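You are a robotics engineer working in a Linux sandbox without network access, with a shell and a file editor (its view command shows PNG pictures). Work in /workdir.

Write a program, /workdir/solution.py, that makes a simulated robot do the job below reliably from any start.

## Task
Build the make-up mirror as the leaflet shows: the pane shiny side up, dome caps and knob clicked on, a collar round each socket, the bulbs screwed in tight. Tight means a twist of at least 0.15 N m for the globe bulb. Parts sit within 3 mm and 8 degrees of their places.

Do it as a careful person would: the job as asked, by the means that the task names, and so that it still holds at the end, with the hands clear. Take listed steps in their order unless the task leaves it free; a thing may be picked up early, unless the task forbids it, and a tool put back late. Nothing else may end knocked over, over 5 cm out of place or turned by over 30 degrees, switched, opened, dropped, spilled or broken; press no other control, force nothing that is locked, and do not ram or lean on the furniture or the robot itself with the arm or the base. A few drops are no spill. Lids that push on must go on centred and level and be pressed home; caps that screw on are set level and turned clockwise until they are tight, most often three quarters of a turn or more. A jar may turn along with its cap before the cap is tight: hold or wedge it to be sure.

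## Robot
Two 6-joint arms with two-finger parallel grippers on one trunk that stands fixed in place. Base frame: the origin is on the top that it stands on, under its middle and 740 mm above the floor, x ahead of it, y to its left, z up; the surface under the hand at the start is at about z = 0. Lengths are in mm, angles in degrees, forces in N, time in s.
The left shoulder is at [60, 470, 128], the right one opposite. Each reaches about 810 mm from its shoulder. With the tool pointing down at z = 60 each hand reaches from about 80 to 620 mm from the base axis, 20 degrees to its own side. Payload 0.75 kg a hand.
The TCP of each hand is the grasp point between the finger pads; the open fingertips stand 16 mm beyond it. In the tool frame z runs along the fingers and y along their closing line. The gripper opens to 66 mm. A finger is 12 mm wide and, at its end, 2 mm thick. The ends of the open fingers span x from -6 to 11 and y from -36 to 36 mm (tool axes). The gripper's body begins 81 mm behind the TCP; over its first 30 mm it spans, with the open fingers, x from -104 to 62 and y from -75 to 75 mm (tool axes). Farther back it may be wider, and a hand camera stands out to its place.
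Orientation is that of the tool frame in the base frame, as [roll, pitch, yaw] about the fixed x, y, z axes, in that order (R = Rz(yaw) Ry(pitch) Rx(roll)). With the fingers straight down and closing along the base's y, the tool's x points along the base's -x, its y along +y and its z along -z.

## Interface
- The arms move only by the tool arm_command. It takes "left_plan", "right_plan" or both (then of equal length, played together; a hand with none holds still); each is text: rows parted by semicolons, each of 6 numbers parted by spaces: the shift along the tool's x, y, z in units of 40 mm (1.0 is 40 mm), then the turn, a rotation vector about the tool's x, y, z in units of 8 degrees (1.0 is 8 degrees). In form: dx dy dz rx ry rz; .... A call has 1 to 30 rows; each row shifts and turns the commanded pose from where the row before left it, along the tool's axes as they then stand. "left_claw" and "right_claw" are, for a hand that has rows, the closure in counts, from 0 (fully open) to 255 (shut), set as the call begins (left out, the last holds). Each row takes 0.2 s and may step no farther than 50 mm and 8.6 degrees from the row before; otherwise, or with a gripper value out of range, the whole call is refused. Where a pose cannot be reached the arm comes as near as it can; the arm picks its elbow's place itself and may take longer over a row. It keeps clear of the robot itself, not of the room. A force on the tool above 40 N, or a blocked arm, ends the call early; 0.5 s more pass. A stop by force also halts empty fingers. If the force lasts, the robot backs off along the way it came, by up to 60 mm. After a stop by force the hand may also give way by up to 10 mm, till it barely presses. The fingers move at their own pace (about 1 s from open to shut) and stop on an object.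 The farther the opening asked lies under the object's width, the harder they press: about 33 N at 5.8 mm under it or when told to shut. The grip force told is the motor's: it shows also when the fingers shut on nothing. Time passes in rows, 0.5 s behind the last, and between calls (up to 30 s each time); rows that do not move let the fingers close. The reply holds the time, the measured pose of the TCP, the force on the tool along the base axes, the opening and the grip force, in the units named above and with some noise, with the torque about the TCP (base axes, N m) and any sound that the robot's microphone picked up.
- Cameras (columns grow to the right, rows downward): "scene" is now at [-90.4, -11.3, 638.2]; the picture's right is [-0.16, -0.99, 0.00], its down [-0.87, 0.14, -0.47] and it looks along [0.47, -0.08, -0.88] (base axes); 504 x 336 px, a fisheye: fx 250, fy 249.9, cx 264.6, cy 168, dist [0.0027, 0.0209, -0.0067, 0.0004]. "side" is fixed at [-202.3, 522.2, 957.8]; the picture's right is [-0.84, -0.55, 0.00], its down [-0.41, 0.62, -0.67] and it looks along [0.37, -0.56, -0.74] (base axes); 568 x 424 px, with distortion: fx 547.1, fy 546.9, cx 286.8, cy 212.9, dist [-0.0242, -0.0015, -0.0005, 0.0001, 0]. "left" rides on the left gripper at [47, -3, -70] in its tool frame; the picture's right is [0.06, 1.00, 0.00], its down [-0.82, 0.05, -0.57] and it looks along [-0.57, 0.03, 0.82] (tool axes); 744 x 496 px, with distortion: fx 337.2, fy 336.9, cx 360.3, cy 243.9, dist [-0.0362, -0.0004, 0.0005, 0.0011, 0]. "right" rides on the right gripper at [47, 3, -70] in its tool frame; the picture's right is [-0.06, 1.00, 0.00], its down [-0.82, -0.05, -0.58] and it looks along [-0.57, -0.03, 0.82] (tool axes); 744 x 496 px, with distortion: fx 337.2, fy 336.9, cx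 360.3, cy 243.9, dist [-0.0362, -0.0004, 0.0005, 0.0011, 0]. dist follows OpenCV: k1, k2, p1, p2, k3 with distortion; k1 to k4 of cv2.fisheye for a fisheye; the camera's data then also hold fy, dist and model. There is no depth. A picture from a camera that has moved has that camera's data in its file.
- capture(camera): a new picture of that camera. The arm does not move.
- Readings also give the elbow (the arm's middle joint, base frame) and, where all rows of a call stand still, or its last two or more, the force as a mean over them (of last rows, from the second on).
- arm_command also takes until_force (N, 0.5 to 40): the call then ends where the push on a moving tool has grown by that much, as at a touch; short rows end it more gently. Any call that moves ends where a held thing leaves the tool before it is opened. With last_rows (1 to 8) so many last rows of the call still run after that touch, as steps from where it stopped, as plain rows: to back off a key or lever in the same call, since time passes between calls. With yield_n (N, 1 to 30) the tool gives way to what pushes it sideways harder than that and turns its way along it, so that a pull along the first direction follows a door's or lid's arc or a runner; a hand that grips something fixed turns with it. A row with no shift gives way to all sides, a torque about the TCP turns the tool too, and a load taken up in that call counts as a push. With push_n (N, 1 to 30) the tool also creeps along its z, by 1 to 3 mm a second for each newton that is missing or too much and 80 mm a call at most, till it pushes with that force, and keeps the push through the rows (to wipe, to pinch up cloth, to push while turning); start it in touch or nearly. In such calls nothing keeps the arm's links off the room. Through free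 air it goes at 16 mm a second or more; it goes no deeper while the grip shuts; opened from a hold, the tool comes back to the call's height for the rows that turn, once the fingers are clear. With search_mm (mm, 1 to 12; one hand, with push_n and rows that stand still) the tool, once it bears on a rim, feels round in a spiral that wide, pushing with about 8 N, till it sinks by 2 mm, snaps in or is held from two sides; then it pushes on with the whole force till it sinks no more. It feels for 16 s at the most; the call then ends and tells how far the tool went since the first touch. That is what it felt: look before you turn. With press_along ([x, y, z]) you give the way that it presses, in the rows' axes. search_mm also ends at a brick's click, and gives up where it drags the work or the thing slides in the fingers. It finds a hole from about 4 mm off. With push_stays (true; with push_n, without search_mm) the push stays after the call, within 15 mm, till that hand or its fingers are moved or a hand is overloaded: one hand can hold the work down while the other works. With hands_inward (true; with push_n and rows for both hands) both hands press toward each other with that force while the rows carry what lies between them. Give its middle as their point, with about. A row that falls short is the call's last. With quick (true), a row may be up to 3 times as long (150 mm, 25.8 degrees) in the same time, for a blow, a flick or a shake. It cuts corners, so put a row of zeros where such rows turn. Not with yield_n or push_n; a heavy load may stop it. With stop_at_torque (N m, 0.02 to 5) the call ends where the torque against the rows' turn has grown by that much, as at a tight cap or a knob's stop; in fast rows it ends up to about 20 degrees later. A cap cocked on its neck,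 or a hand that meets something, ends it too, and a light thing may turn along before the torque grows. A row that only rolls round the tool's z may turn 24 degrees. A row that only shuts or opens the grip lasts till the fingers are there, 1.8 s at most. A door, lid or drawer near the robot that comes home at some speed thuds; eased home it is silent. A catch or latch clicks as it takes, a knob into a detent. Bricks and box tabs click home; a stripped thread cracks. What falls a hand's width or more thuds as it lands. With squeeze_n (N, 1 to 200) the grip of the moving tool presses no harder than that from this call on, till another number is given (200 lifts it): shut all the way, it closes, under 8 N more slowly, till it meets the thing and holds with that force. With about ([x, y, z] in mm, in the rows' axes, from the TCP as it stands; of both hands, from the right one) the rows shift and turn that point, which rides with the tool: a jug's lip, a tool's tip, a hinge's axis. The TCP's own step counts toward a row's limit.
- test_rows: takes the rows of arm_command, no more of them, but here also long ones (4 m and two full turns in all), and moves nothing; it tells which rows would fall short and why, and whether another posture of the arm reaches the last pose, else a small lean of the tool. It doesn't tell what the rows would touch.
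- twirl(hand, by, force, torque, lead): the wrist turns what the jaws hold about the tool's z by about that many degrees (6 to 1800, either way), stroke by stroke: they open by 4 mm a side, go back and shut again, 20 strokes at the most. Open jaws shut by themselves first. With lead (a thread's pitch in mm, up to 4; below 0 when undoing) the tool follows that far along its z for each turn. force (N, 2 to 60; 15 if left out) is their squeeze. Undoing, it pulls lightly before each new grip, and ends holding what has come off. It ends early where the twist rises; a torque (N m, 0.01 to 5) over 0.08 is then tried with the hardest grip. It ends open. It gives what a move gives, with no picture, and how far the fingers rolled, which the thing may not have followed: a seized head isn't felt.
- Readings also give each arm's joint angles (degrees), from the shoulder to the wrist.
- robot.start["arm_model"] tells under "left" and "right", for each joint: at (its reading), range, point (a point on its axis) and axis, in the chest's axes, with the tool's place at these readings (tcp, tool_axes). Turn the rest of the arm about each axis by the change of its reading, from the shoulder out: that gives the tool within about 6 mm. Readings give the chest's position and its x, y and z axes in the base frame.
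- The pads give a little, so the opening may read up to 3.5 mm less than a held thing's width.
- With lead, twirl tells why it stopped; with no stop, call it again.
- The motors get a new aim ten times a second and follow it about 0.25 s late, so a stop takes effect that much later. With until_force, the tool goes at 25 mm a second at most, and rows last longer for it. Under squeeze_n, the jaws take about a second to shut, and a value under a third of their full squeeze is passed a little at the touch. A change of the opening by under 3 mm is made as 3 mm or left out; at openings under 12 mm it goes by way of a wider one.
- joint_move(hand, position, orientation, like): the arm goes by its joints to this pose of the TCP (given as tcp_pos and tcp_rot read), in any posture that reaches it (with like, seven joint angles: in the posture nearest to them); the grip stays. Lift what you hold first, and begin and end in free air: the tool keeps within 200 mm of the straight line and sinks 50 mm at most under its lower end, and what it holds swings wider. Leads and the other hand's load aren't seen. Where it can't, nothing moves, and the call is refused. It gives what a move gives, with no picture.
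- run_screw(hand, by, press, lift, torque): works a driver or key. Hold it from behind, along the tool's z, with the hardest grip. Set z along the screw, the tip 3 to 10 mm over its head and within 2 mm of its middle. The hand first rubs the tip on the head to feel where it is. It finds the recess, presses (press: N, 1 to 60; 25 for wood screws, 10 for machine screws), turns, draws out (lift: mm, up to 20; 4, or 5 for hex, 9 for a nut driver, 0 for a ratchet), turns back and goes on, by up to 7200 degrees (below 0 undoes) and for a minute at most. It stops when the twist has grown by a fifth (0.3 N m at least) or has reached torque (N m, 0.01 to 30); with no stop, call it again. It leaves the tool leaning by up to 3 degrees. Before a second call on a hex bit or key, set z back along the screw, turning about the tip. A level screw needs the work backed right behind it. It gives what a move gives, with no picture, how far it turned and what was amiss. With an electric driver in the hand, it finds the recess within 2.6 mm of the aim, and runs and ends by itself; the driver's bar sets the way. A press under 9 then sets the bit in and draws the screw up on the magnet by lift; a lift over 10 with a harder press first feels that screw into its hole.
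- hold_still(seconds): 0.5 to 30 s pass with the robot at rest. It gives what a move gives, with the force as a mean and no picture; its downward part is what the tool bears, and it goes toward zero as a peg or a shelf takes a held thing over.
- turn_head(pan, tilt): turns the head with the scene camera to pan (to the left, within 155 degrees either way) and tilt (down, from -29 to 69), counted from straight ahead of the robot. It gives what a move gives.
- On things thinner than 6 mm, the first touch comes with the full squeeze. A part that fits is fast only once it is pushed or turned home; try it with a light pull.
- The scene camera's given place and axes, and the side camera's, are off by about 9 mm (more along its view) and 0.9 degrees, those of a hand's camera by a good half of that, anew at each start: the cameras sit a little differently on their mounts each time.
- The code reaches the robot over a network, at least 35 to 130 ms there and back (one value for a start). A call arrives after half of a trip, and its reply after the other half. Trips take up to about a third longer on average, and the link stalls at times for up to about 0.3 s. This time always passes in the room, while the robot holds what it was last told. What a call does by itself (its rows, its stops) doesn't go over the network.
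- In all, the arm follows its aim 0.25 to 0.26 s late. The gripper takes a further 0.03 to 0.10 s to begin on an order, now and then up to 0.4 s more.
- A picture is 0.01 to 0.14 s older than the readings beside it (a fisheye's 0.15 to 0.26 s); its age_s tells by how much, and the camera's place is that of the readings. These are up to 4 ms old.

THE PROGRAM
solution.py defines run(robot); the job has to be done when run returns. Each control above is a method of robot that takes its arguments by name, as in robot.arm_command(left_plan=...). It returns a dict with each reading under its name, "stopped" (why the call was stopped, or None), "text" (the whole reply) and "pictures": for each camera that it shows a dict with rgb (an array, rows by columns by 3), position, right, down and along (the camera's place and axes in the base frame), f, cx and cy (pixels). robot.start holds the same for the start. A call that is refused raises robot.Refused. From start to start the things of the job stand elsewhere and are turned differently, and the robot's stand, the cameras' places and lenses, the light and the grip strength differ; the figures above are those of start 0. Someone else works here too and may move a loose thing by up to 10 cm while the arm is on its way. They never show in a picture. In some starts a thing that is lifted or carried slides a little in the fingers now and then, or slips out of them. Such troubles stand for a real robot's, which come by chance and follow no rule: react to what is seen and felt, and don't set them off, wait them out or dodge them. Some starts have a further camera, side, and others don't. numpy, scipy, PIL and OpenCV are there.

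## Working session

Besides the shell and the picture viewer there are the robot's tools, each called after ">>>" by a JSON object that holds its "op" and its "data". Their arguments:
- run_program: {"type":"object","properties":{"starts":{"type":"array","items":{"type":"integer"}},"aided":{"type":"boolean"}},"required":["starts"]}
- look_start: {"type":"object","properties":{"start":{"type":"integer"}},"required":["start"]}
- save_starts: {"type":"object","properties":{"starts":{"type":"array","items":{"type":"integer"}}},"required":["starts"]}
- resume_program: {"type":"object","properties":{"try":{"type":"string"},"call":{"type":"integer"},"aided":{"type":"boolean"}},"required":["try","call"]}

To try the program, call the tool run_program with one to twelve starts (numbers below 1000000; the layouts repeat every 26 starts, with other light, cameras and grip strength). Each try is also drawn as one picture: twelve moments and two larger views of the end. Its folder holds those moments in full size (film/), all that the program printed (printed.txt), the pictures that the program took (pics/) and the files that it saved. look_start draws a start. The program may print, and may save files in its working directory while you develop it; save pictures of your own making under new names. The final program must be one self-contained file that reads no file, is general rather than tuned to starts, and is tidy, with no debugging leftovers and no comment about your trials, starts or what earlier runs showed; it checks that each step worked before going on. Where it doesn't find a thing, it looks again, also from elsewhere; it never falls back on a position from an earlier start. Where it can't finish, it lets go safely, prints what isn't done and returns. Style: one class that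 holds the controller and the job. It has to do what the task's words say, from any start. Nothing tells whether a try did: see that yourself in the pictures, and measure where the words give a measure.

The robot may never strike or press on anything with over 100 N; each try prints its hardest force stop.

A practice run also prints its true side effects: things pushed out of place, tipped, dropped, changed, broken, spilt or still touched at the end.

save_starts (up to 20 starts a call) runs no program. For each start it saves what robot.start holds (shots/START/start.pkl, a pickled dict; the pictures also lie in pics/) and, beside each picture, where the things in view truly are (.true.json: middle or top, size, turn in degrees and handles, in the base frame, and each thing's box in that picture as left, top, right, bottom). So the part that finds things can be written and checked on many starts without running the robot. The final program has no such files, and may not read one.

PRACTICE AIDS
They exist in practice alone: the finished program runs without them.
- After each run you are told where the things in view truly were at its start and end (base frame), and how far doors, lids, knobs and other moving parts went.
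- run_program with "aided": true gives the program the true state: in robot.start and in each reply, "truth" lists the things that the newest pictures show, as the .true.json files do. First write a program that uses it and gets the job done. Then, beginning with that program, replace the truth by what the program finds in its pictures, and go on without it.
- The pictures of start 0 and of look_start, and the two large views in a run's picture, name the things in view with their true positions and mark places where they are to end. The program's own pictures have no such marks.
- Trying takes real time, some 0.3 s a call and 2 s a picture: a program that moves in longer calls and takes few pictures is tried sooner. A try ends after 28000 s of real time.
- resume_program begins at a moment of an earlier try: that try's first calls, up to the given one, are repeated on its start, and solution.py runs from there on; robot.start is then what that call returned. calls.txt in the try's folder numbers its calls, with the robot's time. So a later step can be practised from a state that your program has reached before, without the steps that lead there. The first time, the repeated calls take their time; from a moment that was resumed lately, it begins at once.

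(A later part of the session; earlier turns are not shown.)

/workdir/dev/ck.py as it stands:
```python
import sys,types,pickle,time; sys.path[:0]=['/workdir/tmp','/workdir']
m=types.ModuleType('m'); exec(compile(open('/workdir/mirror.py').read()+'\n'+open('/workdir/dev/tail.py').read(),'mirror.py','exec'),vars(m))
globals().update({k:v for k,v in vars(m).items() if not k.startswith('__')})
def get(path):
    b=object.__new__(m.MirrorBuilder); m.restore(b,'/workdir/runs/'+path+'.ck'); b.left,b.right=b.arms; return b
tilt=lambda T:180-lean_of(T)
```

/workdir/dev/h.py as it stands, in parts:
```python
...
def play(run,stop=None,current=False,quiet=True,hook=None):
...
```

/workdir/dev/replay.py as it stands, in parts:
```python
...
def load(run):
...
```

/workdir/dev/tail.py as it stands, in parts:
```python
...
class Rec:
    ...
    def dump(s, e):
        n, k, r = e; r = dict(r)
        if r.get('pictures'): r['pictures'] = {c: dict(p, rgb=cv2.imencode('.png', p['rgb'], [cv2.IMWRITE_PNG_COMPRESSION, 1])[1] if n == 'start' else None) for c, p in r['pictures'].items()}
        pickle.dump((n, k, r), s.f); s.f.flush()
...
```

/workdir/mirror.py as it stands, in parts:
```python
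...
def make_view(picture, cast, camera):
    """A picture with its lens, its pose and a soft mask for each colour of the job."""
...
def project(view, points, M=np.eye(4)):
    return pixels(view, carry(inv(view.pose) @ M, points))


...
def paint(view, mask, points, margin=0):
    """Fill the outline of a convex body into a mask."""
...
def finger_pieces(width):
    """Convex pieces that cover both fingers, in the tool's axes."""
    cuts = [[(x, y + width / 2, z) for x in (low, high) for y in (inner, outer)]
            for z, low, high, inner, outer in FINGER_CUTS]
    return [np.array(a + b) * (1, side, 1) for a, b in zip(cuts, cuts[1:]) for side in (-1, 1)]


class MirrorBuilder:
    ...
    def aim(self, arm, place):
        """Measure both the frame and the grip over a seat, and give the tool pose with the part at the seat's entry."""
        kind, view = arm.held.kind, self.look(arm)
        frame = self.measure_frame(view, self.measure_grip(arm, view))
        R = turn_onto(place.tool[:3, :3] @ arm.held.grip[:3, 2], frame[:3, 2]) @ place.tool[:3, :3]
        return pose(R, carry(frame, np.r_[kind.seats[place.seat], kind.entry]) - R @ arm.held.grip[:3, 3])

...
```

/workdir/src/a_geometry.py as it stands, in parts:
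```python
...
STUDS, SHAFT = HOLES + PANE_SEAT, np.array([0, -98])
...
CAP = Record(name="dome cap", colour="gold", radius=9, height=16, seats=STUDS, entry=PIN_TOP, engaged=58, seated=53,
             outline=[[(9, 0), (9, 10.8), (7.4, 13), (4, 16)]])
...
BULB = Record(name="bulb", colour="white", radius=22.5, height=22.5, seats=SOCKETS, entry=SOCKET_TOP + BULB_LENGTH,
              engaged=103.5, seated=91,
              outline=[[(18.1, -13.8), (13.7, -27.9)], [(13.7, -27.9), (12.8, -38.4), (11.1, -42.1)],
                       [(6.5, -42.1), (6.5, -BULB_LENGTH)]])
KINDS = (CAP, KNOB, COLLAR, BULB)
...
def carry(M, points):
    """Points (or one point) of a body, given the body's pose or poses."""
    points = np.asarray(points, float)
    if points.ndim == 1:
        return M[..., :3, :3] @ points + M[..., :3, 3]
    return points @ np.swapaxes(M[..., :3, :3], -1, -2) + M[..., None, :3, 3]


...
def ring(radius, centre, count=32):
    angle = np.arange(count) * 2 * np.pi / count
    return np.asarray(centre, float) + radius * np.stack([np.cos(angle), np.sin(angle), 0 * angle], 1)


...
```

View /workdir/tmp/a.png

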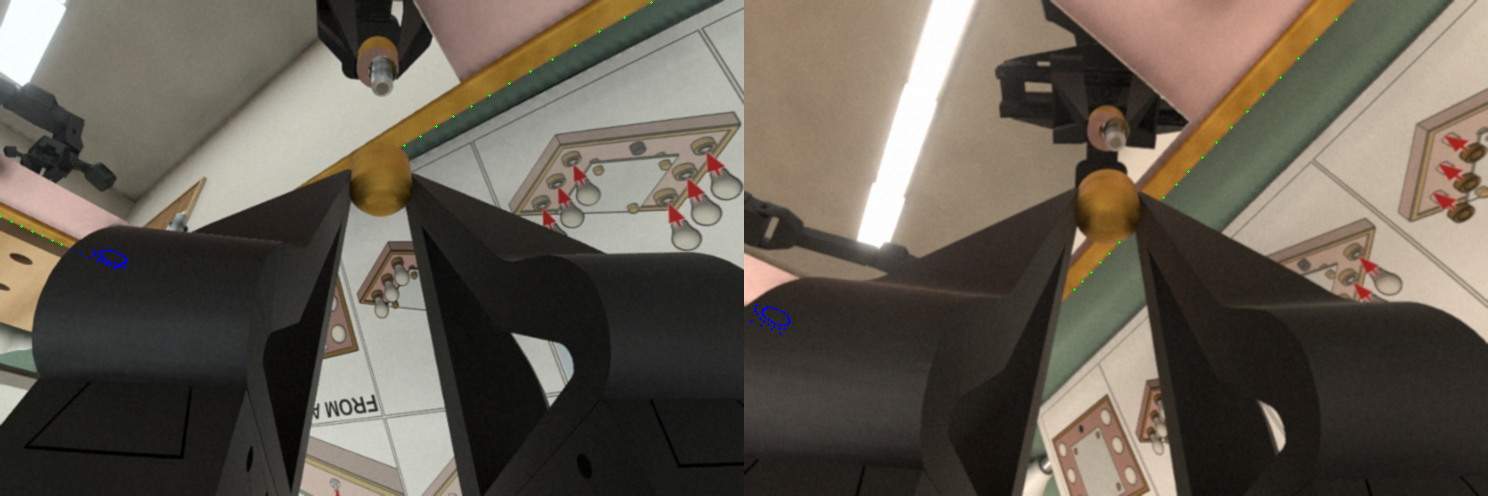

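```bash
cd /workdir/dev; cat > views.py <<'E'
"""collect: python views.py name run... -> tmp/name.pkl with the aim views (picture file, pose, grip, frame...)"""
from h import *
import sys,pickle
out=[]
def hook(m,box):
    B=m.MirrorBuilder; aim,look=B.aim,B.look
    def aim2(s,arm,place):
        rec=dict(run=run,kind=arm.held.kind.name,seat=place.seat,grip0=arm.held.grip.copy(),frame0=s.frame.copy(),width=arm.width,cast=s.casts[arm.name],arm=arm.name,
                 fitted=[(p.kind.name,p.seat,p.height) for p in s.fitted])
        try: return aim(s,arm,place)
        finally:
            v=box.views[-1]; rec.update(n=v.n,file=v.file,pose=v.pose,tool=v.tool,grip=arm.held.grip.copy(),frame=s.frame.copy(),pic=box.R.L[v.n][2]['pictures'][arm.name],truth=box.R.L[v.n][2].get('truth')); out.append(rec)
    B.aim=aim2
for run in sys.argv[2:]: play(run,hook=hook)
pickle.dump(out,open('/workdir/tmp/%s.pkl'%sys.argv[1],'wb'))
E
export OMP_NUM_THREADS=1 OPENBLAS_NUM_THREADS=1; (python views.py v1 019_start47 019_start43 019_start48 019_start42 & python views.py v2 019_start49 019_start45 019_start44; wait)
cat > vv.py <<'E'
from ck import *
from h import show
def views(*names):
    for n in names:
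        for r in pickle.load(open('/workdir/tmp/%s.pkl'%n,'rb')):
            r=Record(**r); r.kind=next(k for k in KINDS if k.name==r.kind); yield r
def view(r):
    v=make_view(dict(r.pic,rgb=cv2.imread(r.file)[...,::-1].copy()),r.cast,r.pose); v.tool=r.tool
    for piece in finger_pieces(r.width): paint(v,v.hidden,carry(v.tool,piece),2)
    return v
E
cat > s6.py <<'E'
from vv import *
V=list(views('v1','v2')); ims=[]
for r in [next(r for r in V if r.n==140 and '47' in r.run), next(r for r in V if r.kind is BULB)]:
    v=view(r); im=np.clip((v.image[...,::-1]/255)**.6*255,0,255).astype(np.uint8).copy(); cv2.drawContours(im,cv2.findContours(v.hidden,cv2.RETR_LIST,cv2.CHAIN_APPROX_NONE)[0],-1,(255,0,255),1); ims.append(im)
row=[]
for r in [r for r in V if r.kind is CAP][1::3][:6]:
    v=view(r); c=project(v,carry(r.frame,np.r_[STUDS[r.seat],58])).astype(int); im=cv2.imread(r.file); im=np.pad(im,((31,31),(31,31),(0,0)))[c[1]:c[1]+62,c[0]:c[0]+62]; im=cv2.resize(im,None,fx=4,fy=4,interpolation=cv2.INTER_CUBIC)
    for rad,z in (3.5,60.8),(2.3,62),(3.5,53):
        for p in (project(v,ring(rad,np.r_[STUDS[r.seat],z],12),r.frame)-c+31)*4+1.5: cv2.circle(im,tuple(p.round().astype(int)),1,(0,255,0),-1)
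    row.append(im)
cv2.imwrite('/workdir/tmp/a.png',np.vstack([np.hstack(ims),np.hstack(row)]))
E
python s6.py
```

```text
(no output)
```

View /workdir/tmp/a.png

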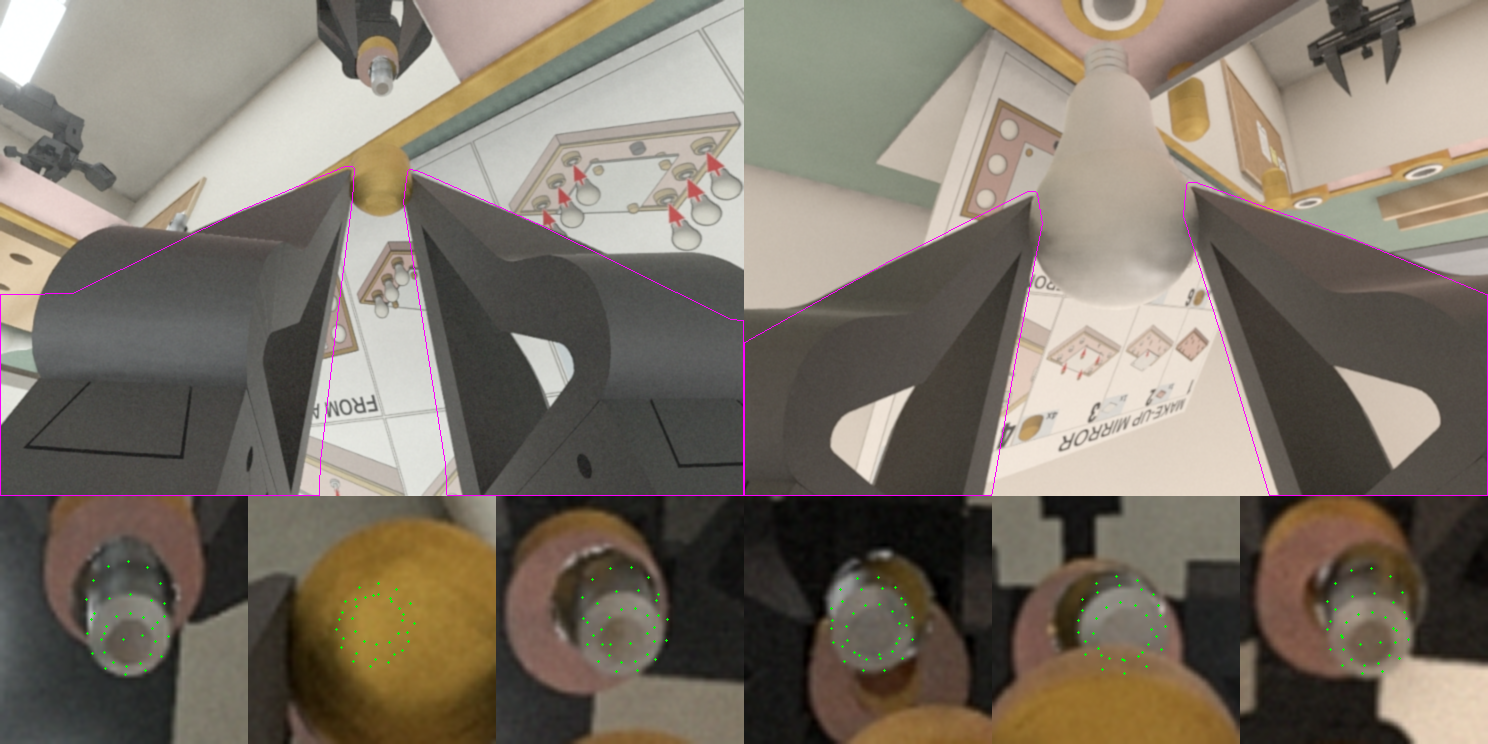

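```bash
cd /workdir; ls; wc -l src/*; cat build.py
```

```text
build.py
dev
exp
mirror.py
pics
runs
shots
solution.py
src
src_v1
start0
tmp
   310 src/a_geometry.py
   335 src/b_vision.py
   295 src/c_motion.py
   345 src/d_seeing.py
   366 src/e_parts.py
    95 src/f_bulbs.py
   175 src/g_pane.py
   118 src/z_job.py
  2039 total
import sys,glob
s=''.join(open(f).read() for f in sorted(glob.glob('/workdir/src/*.py')))
open('/workdir/mirror.py','w').write(s)
if sys.argv[1]!='final':
    s+='\n\n'+open('/workdir/dev/tail.py').read()+'\n'+open('/workdir/exp/%s.py'%sys.argv[1]).read()
open('/workdir/solution.py','w').write(s)
```

```bash
cd /workdir; cat src/a_geometry.py src/b_vision.py
```

```text
"""Builds the make-up mirror: pane, dome caps, knob, socket collars and bulbs, in the leaflet's order.

The arms' readings are some degrees off, so each arm first calibrates itself on pictures of the mirror frame.
Things are then located by fitting their outlines to the hand cameras' pictures, before each grasp and again
in the hand. Poses are 4 x 4 matrices in the base frame; lengths are in mm and angles in degrees.
"""
import itertools
from types import SimpleNamespace as Record

import cv2
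import numpy as np
from numpy.linalg import inv, norm

# ---- The things of the job. Round parts have their origin on their axis, with z up when they are fitted. ----

BOARD_TOP, BORDER_TOP, STANDOFF_TOP, SOCKET_TOP, PIN_TOP, SHAFT_TOP, RACK_TOP, REST_TOP = 32, 35, 48, 50, 62, 47, 24, 30
FRAME_HALF, BOARD_HALF, BORDER_WIDTH = np.array([175, 130]), np.array([163, 118]), 10.6
PANE_HALF, PANE_THICKNESS, RACK_HALF = np.array([85, 90]), 5, np.array([65, 105])
LEAFLET_HALF_WIDTH, LEAFLET_LEAN, LEAFLET_TOP = 210, np.tan(np.radians(30)), 290
HOLES = np.array([(x, y) for x in (-66, 66) for y in (-71, 71)])
PANE_SEAT = np.array([0, 18])
STUDS, SHAFT = HOLES + PANE_SEAT, np.array([0, -98])
SOCKETS = np.array([(x, y) for x in (-130, 130) for y in (80, 0, -80)])
RACK_HOLES = np.array([(x, y) for x in (-37, 37) for y in (-74, 0, 74)])
COLLAR_BORE = 11.9
LYING_LEAN, THREAD_PITCH, THREAD_LENGTH = 74, 2.8, 8.4
TIGHT = 0.3  # N m as read: the 0.15 that is asked, the wrist's friction and a margin
BULB_LENGTH = 57.5  # from the middle of the globe to the end of the base

# Heights of the origin: entry, where the part meets its seat; engaged, where it cannot fall off; seated, at the end.
# outline: convex pieces as (radius, height) rings.
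CAP = Record(name="dome cap", colour="gold", radius=9, height=16, seats=STUDS, entry=PIN_TOP, engaged=58, seated=53,
             outline=[[(9, 0), (9, 10.8), (7.4, 13), (4, 16)]])
KNOB = Record(name="knob", colour="dark", radius=12, height=18, seats=[SHAFT], entry=SHAFT_TOP, engaged=43, seated=35,
              outline=[[(12, 0), (12, 17), (11, 18)]])
COLLAR = Record(name="collar", colour="gold", radius=18, height=16, seats=SOCKETS, entry=SOCKET_TOP, engaged=43.5,
                seated=BOARD_TOP, outline=[[(18, 0), (18, 16)]])
BULB = Record(name="bulb", colour="white", radius=22.5, height=22.5, seats=SOCKETS, entry=SOCKET_TOP + BULB_LENGTH,
              engaged=103.5, seated=91,
              outline=[[(18.1, -13.8), (13.7, -27.9)], [(13.7, -27.9), (12.8, -38.4), (11.1, -42.1)],
                       [(6.5, -42.1), (6.5, -BULB_LENGTH)]])
KINDS = (CAP, KNOB, COLLAR, BULB)

# ---- The robot. Joints: waist, shoulder, elbow, forearm roll, wrist pitch, wrist roll. ----

UPPER_ARM, FOREARM, HAND = np.array([59.55, 0, 300]), 300, 199.8
STRAIGHTEST_ELBOW = 27
JOINT_RANGE = np.array([(-76.5, -70, STRAIGHTEST_ELBOW - 6, -170, 11, -172), (62, 67, 159, 170, 124, 172)])  # left arm
MIRRORED = np.array([-1, 1, 1, -1, 1, -1])
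OPEN_WIDTH = 66
FULL_SQUEEZE = 200
RELAY_COST = 3  # what laying a part down on the way adds to the cost of a plan
DEAD_END = 40  # the cost of a place from which no arm can take a part
GLOBE_GRIP = np.array([0, 0, 4])  # the point of the tool that lies at a globe's middle while it is turned
HOVER = 45  # how far short of a grasp the last look is taken
FINGER_CORNERS = np.array([(8.8, -33.1, 15.7), (-0.95, -32.7, 14.7), (8.8, 33.1, 15.7), (-0.95, 32.7, 14.7)])
# Cuts through a finger, from its tip: z, least and most x, inner and outer face beyond half the opening.
FINGER_CUTS = [(15.7, -1, 9, 0, 2), (-22, -12, 15, 2.2, 20), (-50, -20, 20, 3.5, 30), (-61, -24, 30, 3, 31),
               (-72, -24, 30, 3, 31)]
# Balls (x, y, z, radius) that cover a finger, with y beyond half the opening, and the rest of the gripper.
FINGER_BALLS = np.array([(1, 1, 13.5, 2.2), (7, 1, 13.5, 2.2), (0, 2, 6, 4), (7, 2, 6, 4), (3, 4, -4, 7.5),
                         (2, 6, -16, 11), (1, 11, -33, 17), (3, 14, -60, 25)])
BODY_BALLS = np.array([(x, y, -95, 21) for x in (-17, 10) for y in (-60, -30, 0, 30, 60)]
                      + [(52, 0, -79, 17), (35, 0, -92, 14), (-45, 0, -130, 22), (-82, 0, -124, 34),
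                         (-5, 0, -135, 38), (0, 0, -200, 40)])


# ---- Geometry ----

def spin(axis, angle):
    """Rotation matrices about a coordinate axis."""
    angle = np.radians(angle)
    i, j = (axis + 1) % 3, (axis + 2) % 3
    R = np.zeros(np.shape(angle) + (3, 3))
    R[..., axis, axis] = 1
    R[..., i, i] = R[..., j, j] = np.cos(angle)
    R[..., j, i], R[..., i, j] = np.sin(angle), -np.sin(angle)
    return R


def pose(R=np.eye(3), at=(0, 0, 0)):
    R, at = np.asarray(R, float), np.asarray(at, float)
    M = np.zeros(np.broadcast_shapes(R.shape[:-2], at.shape[:-1]) + (4, 4))
    M[..., :3, :3], M[..., :3, 3], M[..., 3, 3] = R, at, 1
    return M


def shift(x, y, z):
    return pose(at=(x, y, z))


def lifted(M, height):
    return shift(0, 0, height) @ M


def carry(M, points):
    """Points (or one point) of a body, given the body's pose or poses."""
    points = np.asarray(points, float)
    if points.ndim == 1:
        return M[..., :3, :3] @ points + M[..., :3, 3]
    return points @ np.swapaxes(M[..., :3, :3], -1, -2) + M[..., None, :3, 3]


def twist(v):
    """The pose of a shift and a rotation vector."""
    return pose(cv2.Rodrigues(np.radians(np.asarray(v[3:], float)))[0], v[:3])


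def untwist(M):
    w = np.stack([M[..., 2, 1] - M[..., 1, 2], M[..., 0, 2] - M[..., 2, 0], M[..., 1, 0] - M[..., 0, 1]], -1) / 2
    sine = norm(w, axis=-1) + 1e-12
    angle = np.degrees(np.arctan2(sine, (M[..., 0, 0] + M[..., 1, 1] + M[..., 2, 2] - 1) / 2))
    return np.concatenate([M[..., :3, 3], w * (angle / sine)[..., None]], -1)


def unit(v):
    return v / (norm(v, axis=-1, keepdims=True) + 1e-12)


def bearing(v):
    return np.degrees(np.arctan2(v[..., 1], v[..., 0]))


def lean_of(M):
    """The angle between a pose's z axis and the vertical."""
    return np.degrees(np.arccos(np.clip(M[..., 2, 2], -1, 1)))


def flat(M, height=0):
    return pose(spin(2, bearing(M[:3, 0])), (M[0, 3], M[1, 3], height))


def tool_turn(heading, tilt, slope=0):
    """The camera faces the heading, the fingers lean that way by tilt, and their closing line has this slope."""
    return spin(2, heading) @ spin(0, slope) @ spin(1, 180 - np.asarray(tilt))


def tool_poses(point, offset, headings, tilts, slopes=(0,)):
    """Tool poses that bring the tool's point `offset` to `point`, and the tilt of each."""
    heading, tilt, slope = (a.ravel() for a in np.meshgrid(headings, tilts, slopes))
    R = tool_turn(heading, tilt, slope)
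    return pose(R, point - R @ np.asarray(offset, float)), tilt


def turn_onto(a, b):
    """The least rotation that brings the direction a onto b."""
    axis = np.cross(a, b)
    return cv2.Rodrigues(unit(axis) * np.arctan2(norm(axis), a @ b))[0]


def placements(grip, point, lean, headings=range(0, 360, 10)):
    """Tool poses that bring a held part's origin to a point with its axis leaning so, the closing line about level."""
    tilts = np.arange(-85, 86)
    off = abs(lean_of(tool_turn(0, tilts) @ grip[:3, :3]) - lean)
    R = tool_turn(0, tilts[(off + 0.1 * abs(tilts)).argmin()])
    axis = R @ grip[:3, 2]
    R = spin(2, np.array(headings)) @ turn_onto(axis, spin(2, bearing(axis)) @ spin(1, lean)[:, 2]) @ R
    return pose(R, point - R @ grip[:3, 3])


def pane_hold(edge, slew, flip, tilt=0, width=PANE_THICKNESS, depth=28):
    """The tool pose in which the lower finger, `depth` from its tip, lies at a point of the pane's lower edge.

    edge: a pose at that point with x into the pane; slew: the fingers' angle from x; flip: the camera's side.
    """
    along, up = spin(2, slew)[:, 0], np.array([0, 0, flip])
    R = np.stack([np.cross(up, along), up, along], 1)
    return edge @ pose(spin(1, tilt)) @ pose(R, R @ (-4, 0, depth - 16) + (0, 0, width / 2))


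def hinged(edge, distance, tilt):
    """An edge of the pane, raised by tilting the pane about a line that far from it."""
    return edge @ pose(spin(1, tilt), (distance, 0, 0)) @ shift(-distance, 0, 0)


def ring(radius, centre, count=32):
    angle = np.arange(count) * 2 * np.pi / count
    return np.asarray(centre, float) + radius * np.stack([np.cos(angle), np.sin(angle), 0 * angle], 1)


def ball(radius, centre):
    rim = ring(radius, (0, 0, 0), 8)
    return centre + np.vstack([rim, rim @ spin(0, 90), rim @ spin(1, 90)])


def solve(misfit, x, steps, scale=np.inf):
    """Gauss-Newton with a unit prior on x; misfits well over `scale` count little."""
    for _ in range(steps):
        r = misfit(x)
        J = np.stack([(misfit(x + 1e-3 * e) - r) / 1e-3 for e in np.eye(len(x))], 1)
        weighted = J.T / (1 + (r / scale) ** 2)
        x = x - np.linalg.solve(weighted @ J + np.eye(len(x)), weighted @ r + x)
    return x


def cheapest(options):
    return min((option for option in options if np.isfinite(option.cost)), key=lambda option: option.cost, default=None)


def block(M, half, top, rounding=0, bottom=-100, lean=0):
    """An obstacle: an upright rounded box about a pose, which may lean along the pose's x."""
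    return M[0, 3], M[1, 3], np.radians(bearing(M[:3, 0])), half[0], half[1], rounding, bottom, top, lean


def post(at, radius, top, lean=0):
    return block(shift(at[0], at[1], 0), (0, 0), top, radius, lean=lean)


def distance_to(blocks, points):
    """The signed distance from each point to the nearest obstacle."""
    x, y, yaw, half_x, half_y, rounding, bottom, top, lean = np.array(blocks, np.float32).T
    points = points.astype(np.float32)
    dx, dy, z = points[..., 0, None] - x, points[..., 1, None] - y, points[..., 2, None]
    a = abs(dx * np.cos(yaw) + dy * np.sin(yaw) - lean * z) - half_x
    b = abs(dy * np.cos(yaw) - dx * np.sin(yaw)) - half_y
    side = np.sqrt(np.maximum(a, 0) ** 2 + np.maximum(b, 0) ** 2) + np.minimum(np.maximum(a, b), 0) - rounding
    side, over = side / np.sqrt(1 + lean ** 2), np.maximum(z - top, bottom - z)
    return (np.sqrt(np.maximum(side, 0) ** 2 + np.maximum(over, 0) ** 2) + np.minimum(np.maximum(side, over), 0)).min(-1)


def block_points(obstacle):
    """Points on an obstacle's surface whose hull is the obstacle."""
    x, y, yaw, half_x, half_y, rounding, bottom, top, lean = obstacle
    edge = ring(1, (0, 0, 0), 12) @ spin(2, 15)
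    edge = rounding * edge + np.sign(edge) * (half_x, half_y, 0)
    edge = np.vstack([edge, (edge + np.roll(edge, 1, 0)) / 2])
    points = np.vstack([edge + (lean * z, 0, z) for z in np.linspace(max(bottom, 0), top, 3)])
    return carry(pose(spin(2, np.degrees(yaw)), (x, y, 0)), points)


def part_blocks(kind, M):
    """A loose or fitted part as obstacles."""
    if kind is BULB:
        balls = [(0, 22.5), (-32, 14), (-52, 8)]
    elif M[2, 2] > 0.9:
        return [post(M[:3, 3], kind.radius, M[2, 3] + kind.height)]
    else:
        balls = [(kind.height / 2, kind.radius + 2)]
    return [post(at, radius, at[2] + radius) for z, radius in balls for at in [carry(M, (0, 0, z))]]


# ---- Arm model, in axes at the shoulder ----

def forward(q):
    """The tool's pose, the elbow and the wrist for joint angles."""
    q = np.moveaxis(np.asarray(q, float), -1, 0)
    upper = spin(2, q[0]) @ spin(1, q[1])
    fore = upper @ spin(1, q[2] - 90)
    hand = fore @ spin(0, q[3]) @ spin(1, q[4]) @ spin(0, q[5])
    elbow = upper @ UPPER_ARM
    wrist = elbow + FOREARM * fore[..., 0]
    return pose(hand @ spin(1, 90), wrist + HAND * hand[..., 0]), elbow, wrist


def backward(M):
    """Joint angles for tool poses, with the elbow up and the wrist bent forward; NaN where out of reach."""
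    wrist = M[..., :3, 3] - HAND * M[..., :3, 2]
    upper, span = norm(UPPER_ARM), norm(wrist, axis=-1)
    crook = np.degrees(np.arctan2(UPPER_ARM[0], UPPER_ARM[2]))
    with np.errstate(invalid="ignore"):
        shoulder = np.degrees(np.arccos(wrist[..., 2] / span)
                              - np.arccos((upper ** 2 + span ** 2 - FOREARM ** 2) / (2 * upper * span))) - crook
        elbow = np.degrees(np.arccos((span ** 2 - upper ** 2 - FOREARM ** 2) / (2 * upper * FOREARM))) + crook
    waist = bearing(wrist)
    W = spin(1, 90 - shoulder - elbow) @ spin(2, -waist) @ M[..., :3, :3] @ spin(1, -90)
    return np.stack([waist, shoulder, elbow, np.degrees(np.arctan2(W[..., 1, 0], -W[..., 2, 0])),
                     np.degrees(np.arccos(np.clip(W[..., 0, 0], -1, 1))),
                     np.degrees(np.arctan2(W[..., 0, 1], W[..., 0, 2]))], -1)


def joint_lag(q, sense):
    """How far the command has to lead the soft joints, by their load and the sense in which each last moved."""
    tool, elbow, wrist = forward(q)
    hand = carry(tool, (-15, 0, -110))
    outward = spin(2, q[0])[:, 0] / 1000
    on_shoulder = (hand / 2 + (wrist + elbow) / 4) @ outward
    on_elbow = (0.7 * hand + 0.15 * wrist - 0.85 * elbow) @ outward
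    forearm = unit(wrist - elbow)
    axes = np.array([forearm, unit(np.cross(forearm, tool[:3, 2]))])
    on_wrist = np.cross(hand - wrist, axes)[:, 2] / 1000
    sag = np.r_[0, 2.7 * on_shoulder, 1.85 * on_elbow, 2.3 * on_wrist, 0]
    return sense * (0.08, 0.15 + 1.35 * on_shoulder, 0.35, 0.12, 0.13, 0.15) - sag


def rows_between(poses):
    """The steps from pose to pose in the units of arm_command, each cut up to fit a row."""
    rows = []
    for start, end in zip(poses, poses[1:]):
        step = untwist(inv(start) @ end)
        count = int(max(norm(step[:3]) / 49, norm(step[3:]) / 8.4)) + 1
        stops = np.array([twist(step * i / count) for i in range(count + 1)])
        rows += list(untwist(inv(stops[:-1]) @ stops[1:]) / (40, 40, 40, 8, 8, 8))
    return rows


# What the robot's own controller keeps the grippers out of, by its readings.
KEEP_OUT = [post((60, 470), 113, 165), post((60, -470), 113, 165), post((0, 0), 55, 700, lean=-0.03)]


def gripper_balls(width):
    finger = FINGER_BALLS + (0, width / 2, 0, 0)
    return np.vstack([finger, finger * (1, -1, 1, 1), BODY_BALLS])


def fingers_lowest(tools, width):
    """The height of the fingers' lowest point in each tool pose."""
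    balls = gripper_balls(width)[:2 * len(FINGER_BALLS)]
    return (carry(tools, balls[:, :3])[..., 2] - balls[:, 3]).min(-1)


# ---- Pictures ----

def ramp(value, start, end):
    return np.clip((value - start) / (end - start), 0, 1)


def colours(picture):
    """The smoothed picture, its brightness, and how red and how yellow it is."""
    image = cv2.GaussianBlur(picture["rgb"].astype(np.float32), (0, 0), 0.7) + 6
    r, g, b = cv2.split(image)
    return image, (r + g + b) / 3, np.log(r / g), np.log(g / b)


def colour_cast(picture):
    """How far a camera's colours are off, judged by the green table."""
    _, light, red, yellow = colours(picture)
    lit = light > 80
    table = lit & (red < np.percentile(red[lit], 8) + 0.04)
    return float(np.median(red[table])) + 0.145, float(np.median(yellow[table])) - 0.16


def camera_pose(picture):
    u, _, v = np.linalg.svd(np.array([picture["right"], picture["down"], picture["along"]]).T)
< truncated lines 334-363 >
...points[..., :2] / np.maximum(points[..., 2:], 1)
    x, y = xy[..., 0], xy[..., 1]
    r2 = np.minimum(x * x + y * y, 4)
    gain = 1 + r2 * (k[0] + r2 * (k[1] + r2 * k[4])) + np.clip(2 * k[2] * y + 2 * k[3] * x, -0.1, 0.1)
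    return (xy * gain[..., None] + r2[..., None] * (k[3], k[2])) * view.focal + view.centre


def project(view, points, M=np.eye(4)):
    return pixels(view, carry(inv(view.pose) @ M, points))


def sight(view, pixel):
    """The direction in which a hand camera sees a pixel."""
    K = np.array([[view.focal[0], 0, view.centre[0]], [0, view.focal[1], view.centre[1]], [0, 0, 1]])
    xy = cv2.undistortPoints(np.array([[pixel]], float), K, view.lens).ravel()
    return view.pose[:3, :3] @ unit(np.r_[xy, 1])


def sample(image, at, outside=None):
    at = np.clip(at, -9999, 9999).astype(np.float32)
    border = dict(borderMode=cv2.BORDER_REPLICATE) if outside is None else dict(borderValue=outside)
    return cv2.remap(image, at[..., 0], at[..., 1], cv2.INTER_LINEAR, **border)


def paint(view, mask, points, margin=0):
    """Fill the outline of a convex body into a mask."""
    seen = carry(inv(view.pose), points)
    seen = seen[seen[:, 2] > 5]
    if len(seen) > 2:
        hull = cv2.convexHull(np.clip(pixels(view, seen), -9999, 9999).round().astype(np.int32))
        cv2.fillConvexPoly(mask, hull, 1)
        if margin:
            cv2.polylines(mask, [hull], True, 1, 2 * margin)


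def in_view(view, at):
    return sample(view.hidden, at[None], 1)[0] == 0


def search_from_above(view, image, height, half, yaws, rim=16):
    """The pose of the level rectangle that stands out best in a signed image, and its score (2 at best)."""
    grid = np.stack(np.meshgrid(np.arange(-100, 800, 4.), np.arange(-800, 800, 4.), [height], indexing="ij"), -1)[:, :, 0]
    seen = carry(inv(view.pose), grid)
    above = sample(image * (view.hidden == 0), pixels(view, seen), 0) * (seen[..., 2] > 20)
    reach = np.arange(-(int(norm(half) + rim) // 4 + 2), int(norm(half) + rim) // 4 + 3) * 4.
    offsets = np.stack(np.meshgrid(reach, reach, indexing="ij"), -1)
    best = (-np.inf, None)
    for yaw in yaws:
        beyond = (abs(offsets @ spin(2, yaw)[:2, :2]) - half).max(-1)
        inside, band, around = beyond < 0, (beyond < 0) & (beyond > -rim), (beyond > 0) & (beyond < rim)
        template = (inside / inside.sum() + band / band.sum()) / 2 - around / around.sum()
        score = cv2.filter2D(above, -1, template.astype(np.float32), borderType=cv2.BORDER_CONSTANT)
        spot = np.unravel_index(score.argmax(), score.shape)
        if score[spot] > best[0]:
            best = (score[spot], pose(spin(2, yaw), grid[spot] * (1, 1, 0)))
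    return best[1], best[0]


def search_frame(view, start, spread):
    """The pose near `start` at which the frame's pink board and gold border cover the picture best.

    spread: how far it may be off along and about the camera's axes.
    """
    rim = np.array([(s, t)[::order] for s in (-1, 1) for t in np.linspace(-1, 1, 9) for order in (1, -1)])
    inside, border, outside = (np.c_[rim * (BOARD_HALF + beyond), np.full(len(rim), BORDER_TOP)] for beyond in (-9, 5, 24))
    dice, mean, spread = np.random.default_rng(0), np.zeros(6), np.array(spread, float)
    for blur in 9, 6, 4, 3, 2, 2:
        pink, gold = (cv2.GaussianBlur((2 * view.masks[colour] - 1) * (view.hidden == 0), (0, 0), blur) for colour in ("pink", "gold"))
        steps = mean + spread * dice.standard_normal((600, 6))
        poses = view.pose @ np.array([twist(step) for step in steps]) @ inv(view.pose) @ start
        score = sum(sample(image, project(view, points, poses), 0).sum(1) for image, points in ((pink, inside), (gold, border), (-pink, outside)))
        best = steps[np.argsort(-score)[:30]]
        mean, spread = best.mean(0), 1.2 * best.std(0)
    return poses[score.argmax()]


# ---- Outlines. A trace is (points of a body, points a little along the edge, points off the body, colour). ----

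def line_trace(start, end, outward, colour, count=30):
    start, end = np.asarray(start, float), np.asarray(end, float)
    points = start + (np.arange(count)[:, None] + 0.5) / count * (end - start)
    return points, points + 0.1 * unit(end - start), points + 0.1 * np.asarray(outward), colour


def ring_trace(radius, centre, outward, colour, count=24):
    points = ring(radius, centre, count)
    spoke = 0.1 * unit(points - centre)
    return points, points + np.cross((0, 0, 1), spoke), points + outward * spoke, colour


def some(trace, chosen):
    return trace[0][chosen], trace[1][chosen], trace[2][chosen], trace[3]


def hull_traces(view, M, pieces, shades):
    """The silhouette of a body that is made of convex pieces."""
    seen = [project(view, piece, M) for piece in pieces]
    hulls = [cv2.convexHull(at.astype(np.float32), returnPoints=False)[:, 0] for at in seen]
    traces = []
    for i, (piece, colour) in enumerate(zip(pieces, shades)):
        loop = np.r_[hulls[i], hulls[i][0]]
        length = np.r_[0, np.cumsum(norm(np.diff(seen[i][loop], axis=0), axis=1))] + 1e-9
        stops = np.linspace(0, length[-1], int(np.clip(length[-1] / 2.5, 16, 64)), endpoint=False)
        points, ahead, behind = (np.stack([np.interp((stops + d) % length[-1], length, c) for c in piece[loop].T], 1)
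                                 for d in (0, 0.7, -0.7))
        at, free = project(view, points, M), np.ones(len(points), bool)
        for j in set(range(len(pieces))) - {i}:
            corners = seen[j][hulls[j]]
            normal = unit(np.roll(corners, -1, 0) - corners) @ [[0, -1], [1, 0]]
            free &= (at @ normal.T - (corners * normal).sum(1)).max(1) > 0.3
        away = points + 0.1 * unit(points - piece.mean(0))
        traces.append(some((points, points + ahead - behind, away, colour), free))
    return traces


def part_pieces(view, M, kind):
    pieces = [np.vstack([ring(radius, (0, 0, z)) for radius, z in piece]) for piece in kind.outline]
    if kind is BULB:
        eye = carry(inv(M), view.pose[:3, 3])
        share = min(kind.radius / norm(eye), 0.9)
        facing = spin(2, bearing(eye)) @ spin(1, np.degrees(np.arccos(unit(eye)[2])))
        pieces.insert(0, kind.radius * ring(np.sqrt(1 - share ** 2), (0, 0, share), 48) @ facing.T)
    return pieces


def part_traces(view, M, kind):
    pieces = part_pieces(view, M, kind)
    traces = hull_traces(view, M, pieces, ["white"] * 3 + [None] if kind is BULB else [kind.colour])
    if kind is COLLAR and len(traces[0][0]) > 40:
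        eye = carry(inv(M), view.pose[:3, 3])
        near, far = (kind.height, 0) if eye[2] > 0 else (0, kind.height)
        mouth, end = (ring_trace(COLLAR_BORE, np.array([0, 0, z]), -1, "gold", 32) for z in (near, far))
        through = norm((end[0] + (eye - end[0]) * (near - far) / (eye[2] - far))[:, :2], axis=1) < COLLAR_BORE - 1
        traces += [mouth, some(end, through)]
    return traces


def body_traces(view, M, kind=BULB):
    """The silhouette of a bulb's globe or of another part's body."""
    return hull_traces(view, M, part_pieces(view, M, kind)[:1], [kind.colour])


def rack_traces(view, M):
    box = np.array([(x, y, z) for x in (-1, 1) for y in (-1, 1) for z in (0, RACK_TOP)]) * np.r_[RACK_HALF, 1]
    return hull_traces(view, M, [box], ["wood"]) + [ring_trace(7.5, np.r_[hole, RACK_TOP], -1, None, 8) for hole in RACK_HOLES]


def leaflet_face(across, heights):
    return np.array([(z * LEAFLET_LEAN, y * LEAFLET_HALF_WIDTH, z) for y in across for z in heights])


def leaflet_traces(view, M):
    """The foot of the leaflet and the lower part of its sides."""
    sides = [line_trace(*leaflet_face([side], [10, 130]), (0, side, 0), "plain", 15) for side in (-1, 1)]
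    return sides + [line_trace(*leaflet_face([-1, 1], [0]), (-1, 0, 0), "plain", 40)]


def frame_traces(view, M, bare=True):
    """The frame's gold border and sockets, and the standoffs while no pane hides them."""
    eye, traces = carry(inv(M), view.pose[:3, 3]), []
    for axis, side, (outward, extra) in itertools.product((0, 1), (-1, 1), ((-1, 0), (1, BORDER_WIDTH))):
        across, along = side * np.eye(3)[axis], np.eye(3)[1 - axis] * BOARD_HALF[1 - axis]
        middle = across * (BOARD_HALF[axis] + extra) + (0, 0, BORDER_TOP)
        if (eye - middle) @ across * outward < 0:
            traces.append(line_trace(middle - along, middle + along, across * outward, "gold", 40))
    for socket in SOCKETS:
        top = np.r_[socket, SOCKET_TOP]
        rim = ring_trace(11, top, 1, "white")
        far = ((rim[0] - top) * (eye - rim[0])).sum(1) < 0
        traces += [ring_trace(7.3, top, -1, "bright"), some(rim, far)]
    for stud in STUDS if bare else []:
        standoff = np.vstack([ring(8, np.r_[stud, z]) for z in (BOARD_TOP, STANDOFF_TOP)])
        traces += hull_traces(view, M, [standoff], ["gold"])
    return traces


def pane_traces(view, M):
    """The outline of the pane and of its holes."""
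    eye = carry(inv(M), view.pose[:3, 3])
    traces = [ring_trace(4.5, np.r_[hole, PANE_THICKNESS], -1, None, 12) for hole in HOLES]
    for axis, side in itertools.product((0, 1), (-1, 1)):
        across, along = side * np.eye(3)[axis], np.eye(3)[1 - axis] * PANE_HALF[1 - axis]
        middle = across * PANE_HALF[axis] + (0, 0, PANE_THICKNESS * (eye @ across < PANE_HALF[axis]))
        traces.append(line_trace(middle - along, middle + along, across, "plain"))
    return traces


def find_edges(view, at, normal, colour, reach):
    """Along each normal, the nearest clear edge, by preference one where the colour ends; also whether there is one."""
    steps = np.arange(-reach - 2, reach + 2.01, 0.5)
    line = at[:, None] + normal[:, None] * steps[:, None]
    seen = sample(view.image, line)
    change = norm(seen[:, 5:-3] - seen[:, 3:-5], axis=2)
    steps, score = steps[4:-4], change * (sample(view.hidden, line[:, 4:-4], 1) == 0)
    if colour:
        mask = sample(view.masks[colour], line)
        score = score * np.clip(0.25 + mask[:, :-8] - mask[:, 8:], 0, 1)
    score = score * np.exp(-0.6 * (steps / reach) ** 2)
    row, best = np.arange(len(at)), np.clip(score.argmax(1), 2, len(steps) - 3)
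    best = best + np.argmax([change[row, best + d] for d in (-1, 0, 1)], 0) - 1
    before, peak, after = (change[row, best + d] for d in (-1, 0, 1))
    offset = steps[best] + np.clip((before - after) / np.minimum(before - 2 * peak + after, -1e-6), -2, 2) / 4
    return at + normal * offset[:, None], (score.max(1) > 1.5) & (peak >= before) & (peak >= after)


def fit(view, traces_of, start, spread, reaches, pivot=None):
    """Move a body from `start` until its outline lies on the picture's edges.

    spread: how far it may be off along and about the axes of `pivot` (the base's, at the body, if not given).
    Gives the pose, how many outline points agree and are visible, and the share that agree of those and of all.
    """
    pivot = pose(at=start[:3, 3]) if pivot is None else pivot
    spread, back, x = np.asarray(spread, float), inv(pivot) @ start, np.zeros(6)
    for reach in reaches:
        M, matches, total, visible = pivot @ twist(x * spread) @ back, [], 0, 0
        for points, ahead, away, colour in traces_of(view, M):
            if not len(points):
                continue
            at = project(view, points, M)
            free = in_view(view, at) & (carry(inv(view.pose) @ M, points)[:, 2] > 30)
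            total, visible = total + len(at), visible + free.sum()
            if free.any():
                normal = unit(project(view, ahead, M) - at) @ [[0, -1], [1, 0]]
                normal *= np.sign((normal * (project(view, away, M) - at)).sum(1))[:, None]
                found, clear = find_edges(view, at[free], normal[free], colour, reach)
                matches.append((points[free][clear], found[clear], normal[free][clear]))
        if sum(len(match[0]) for match in matches) < 6:
            return Record(pose=start, count=0, visible=visible, share=0, whole=0)
        points, found, normal = (np.concatenate(column) for column in zip(*matches))

        def misfit(y):
            return ((project(view, points, pivot @ twist(y * spread) @ back) - found) * normal).sum(1)

        x = solve(misfit, x, 3, reach / 4)
        count = (abs(misfit(x)) < np.maximum(0.9, 110 / norm(carry(inv(view.pose) @ M, points), axis=1))).sum()
    return Record(pose=pivot @ twist(x * spread) @ back, count=count, visible=visible, share=count / visible, whole=count / total)


def best_fit(results):
    return max(results, key=lambda seen: seen.count * seen.share, default=Record(count=0, share=0, whole=0))


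def overlap(view, M, kind, image):
    """The sum of a signed image over a part's silhouette."""
    hulls = [cv2.convexHull(np.clip(project(view, piece, M), -999, 1999).round().astype(np.int32))
             for piece in part_pieces(view, M, kind)]
    corners = np.vstack(hulls)[:, 0]
    low = np.clip(corners.min(0), 0, np.array(image.shape[::-1]) - 1)
    patch = image[low[1]:max(corners[:, 1].max(), low[1]) + 1, low[0]:max(corners[:, 0].max(), low[0]) + 1]
    mask = np.zeros(patch.shape, np.uint8)
    for hull in hulls:
        cv2.fillConvexPoly(mask, (hull - low).astype(np.int32), 1)
    return float((patch * mask).sum())


def finger_corners(brightest):
    """The pixels of FINGER_CORNERS, from the brightest that each pixel was in several pictures."""
    large = cv2.resize(brightest, None, fx=3, fy=3, interpolation=cv2.INTER_LINEAR)
    gap = np.median(large[450:900, 960:1260])
    outlines = cv2.findContours((large < (gap + 46) / 2).astype(np.uint8), cv2.RETR_EXTERNAL, cv2.CHAIN_APPROX_NONE)[0]
    fingers = sorted(sorted(outlines, key=cv2.contourArea)[-2:], key=lambda outline: outline[:, 0, 0].mean())
    corners = []
    for outline, inward in zip(fingers, (1, -1)):
        edge = (outline[:, 0] - 1) / 3
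        first, second = edge[(edge @ (inward, -1)).argmax()], edge[(edge @ (inward, 0.08)).argmax()]
        a, b, tip = norm(edge - first, axis=1), norm(edge - second, axis=1), norm(first - second)
        lines = []
        for near in (a > 7) & (a < 40) & (b > tip), (a > 3) & (b > 3) & (a + b < tip + 2), (b > 4) & (b < 40) & (a > tip):
            if near.sum() < 5:
                return None
            dx, dy, x, y = cv2.fitLine(edge[near].astype(np.float32), cv2.DIST_HUBER, 0, 0.01, 0.01).ravel()
            lines.append((dy, -dx, dx * y - dy * x))
        corners += [point[:2] / point[2] for point in (np.cross(lines[0], lines[1]), np.cross(lines[1], lines[2]))]
    return np.array(corners) if len(corners) == 4 else None


def finger_pieces(width):
    """Convex pieces that cover both fingers, in the tool's axes."""
    cuts = [[(x, y + width / 2, z) for x in (low, high) for y in (inner, outer)]
            for z, low, high, inner, outer in FINGER_CUTS]
    return [np.array(a + b) * (1, side, 1) for a, b in zip(cuts, cuts[1:]) for side in (-1, 1)]
```

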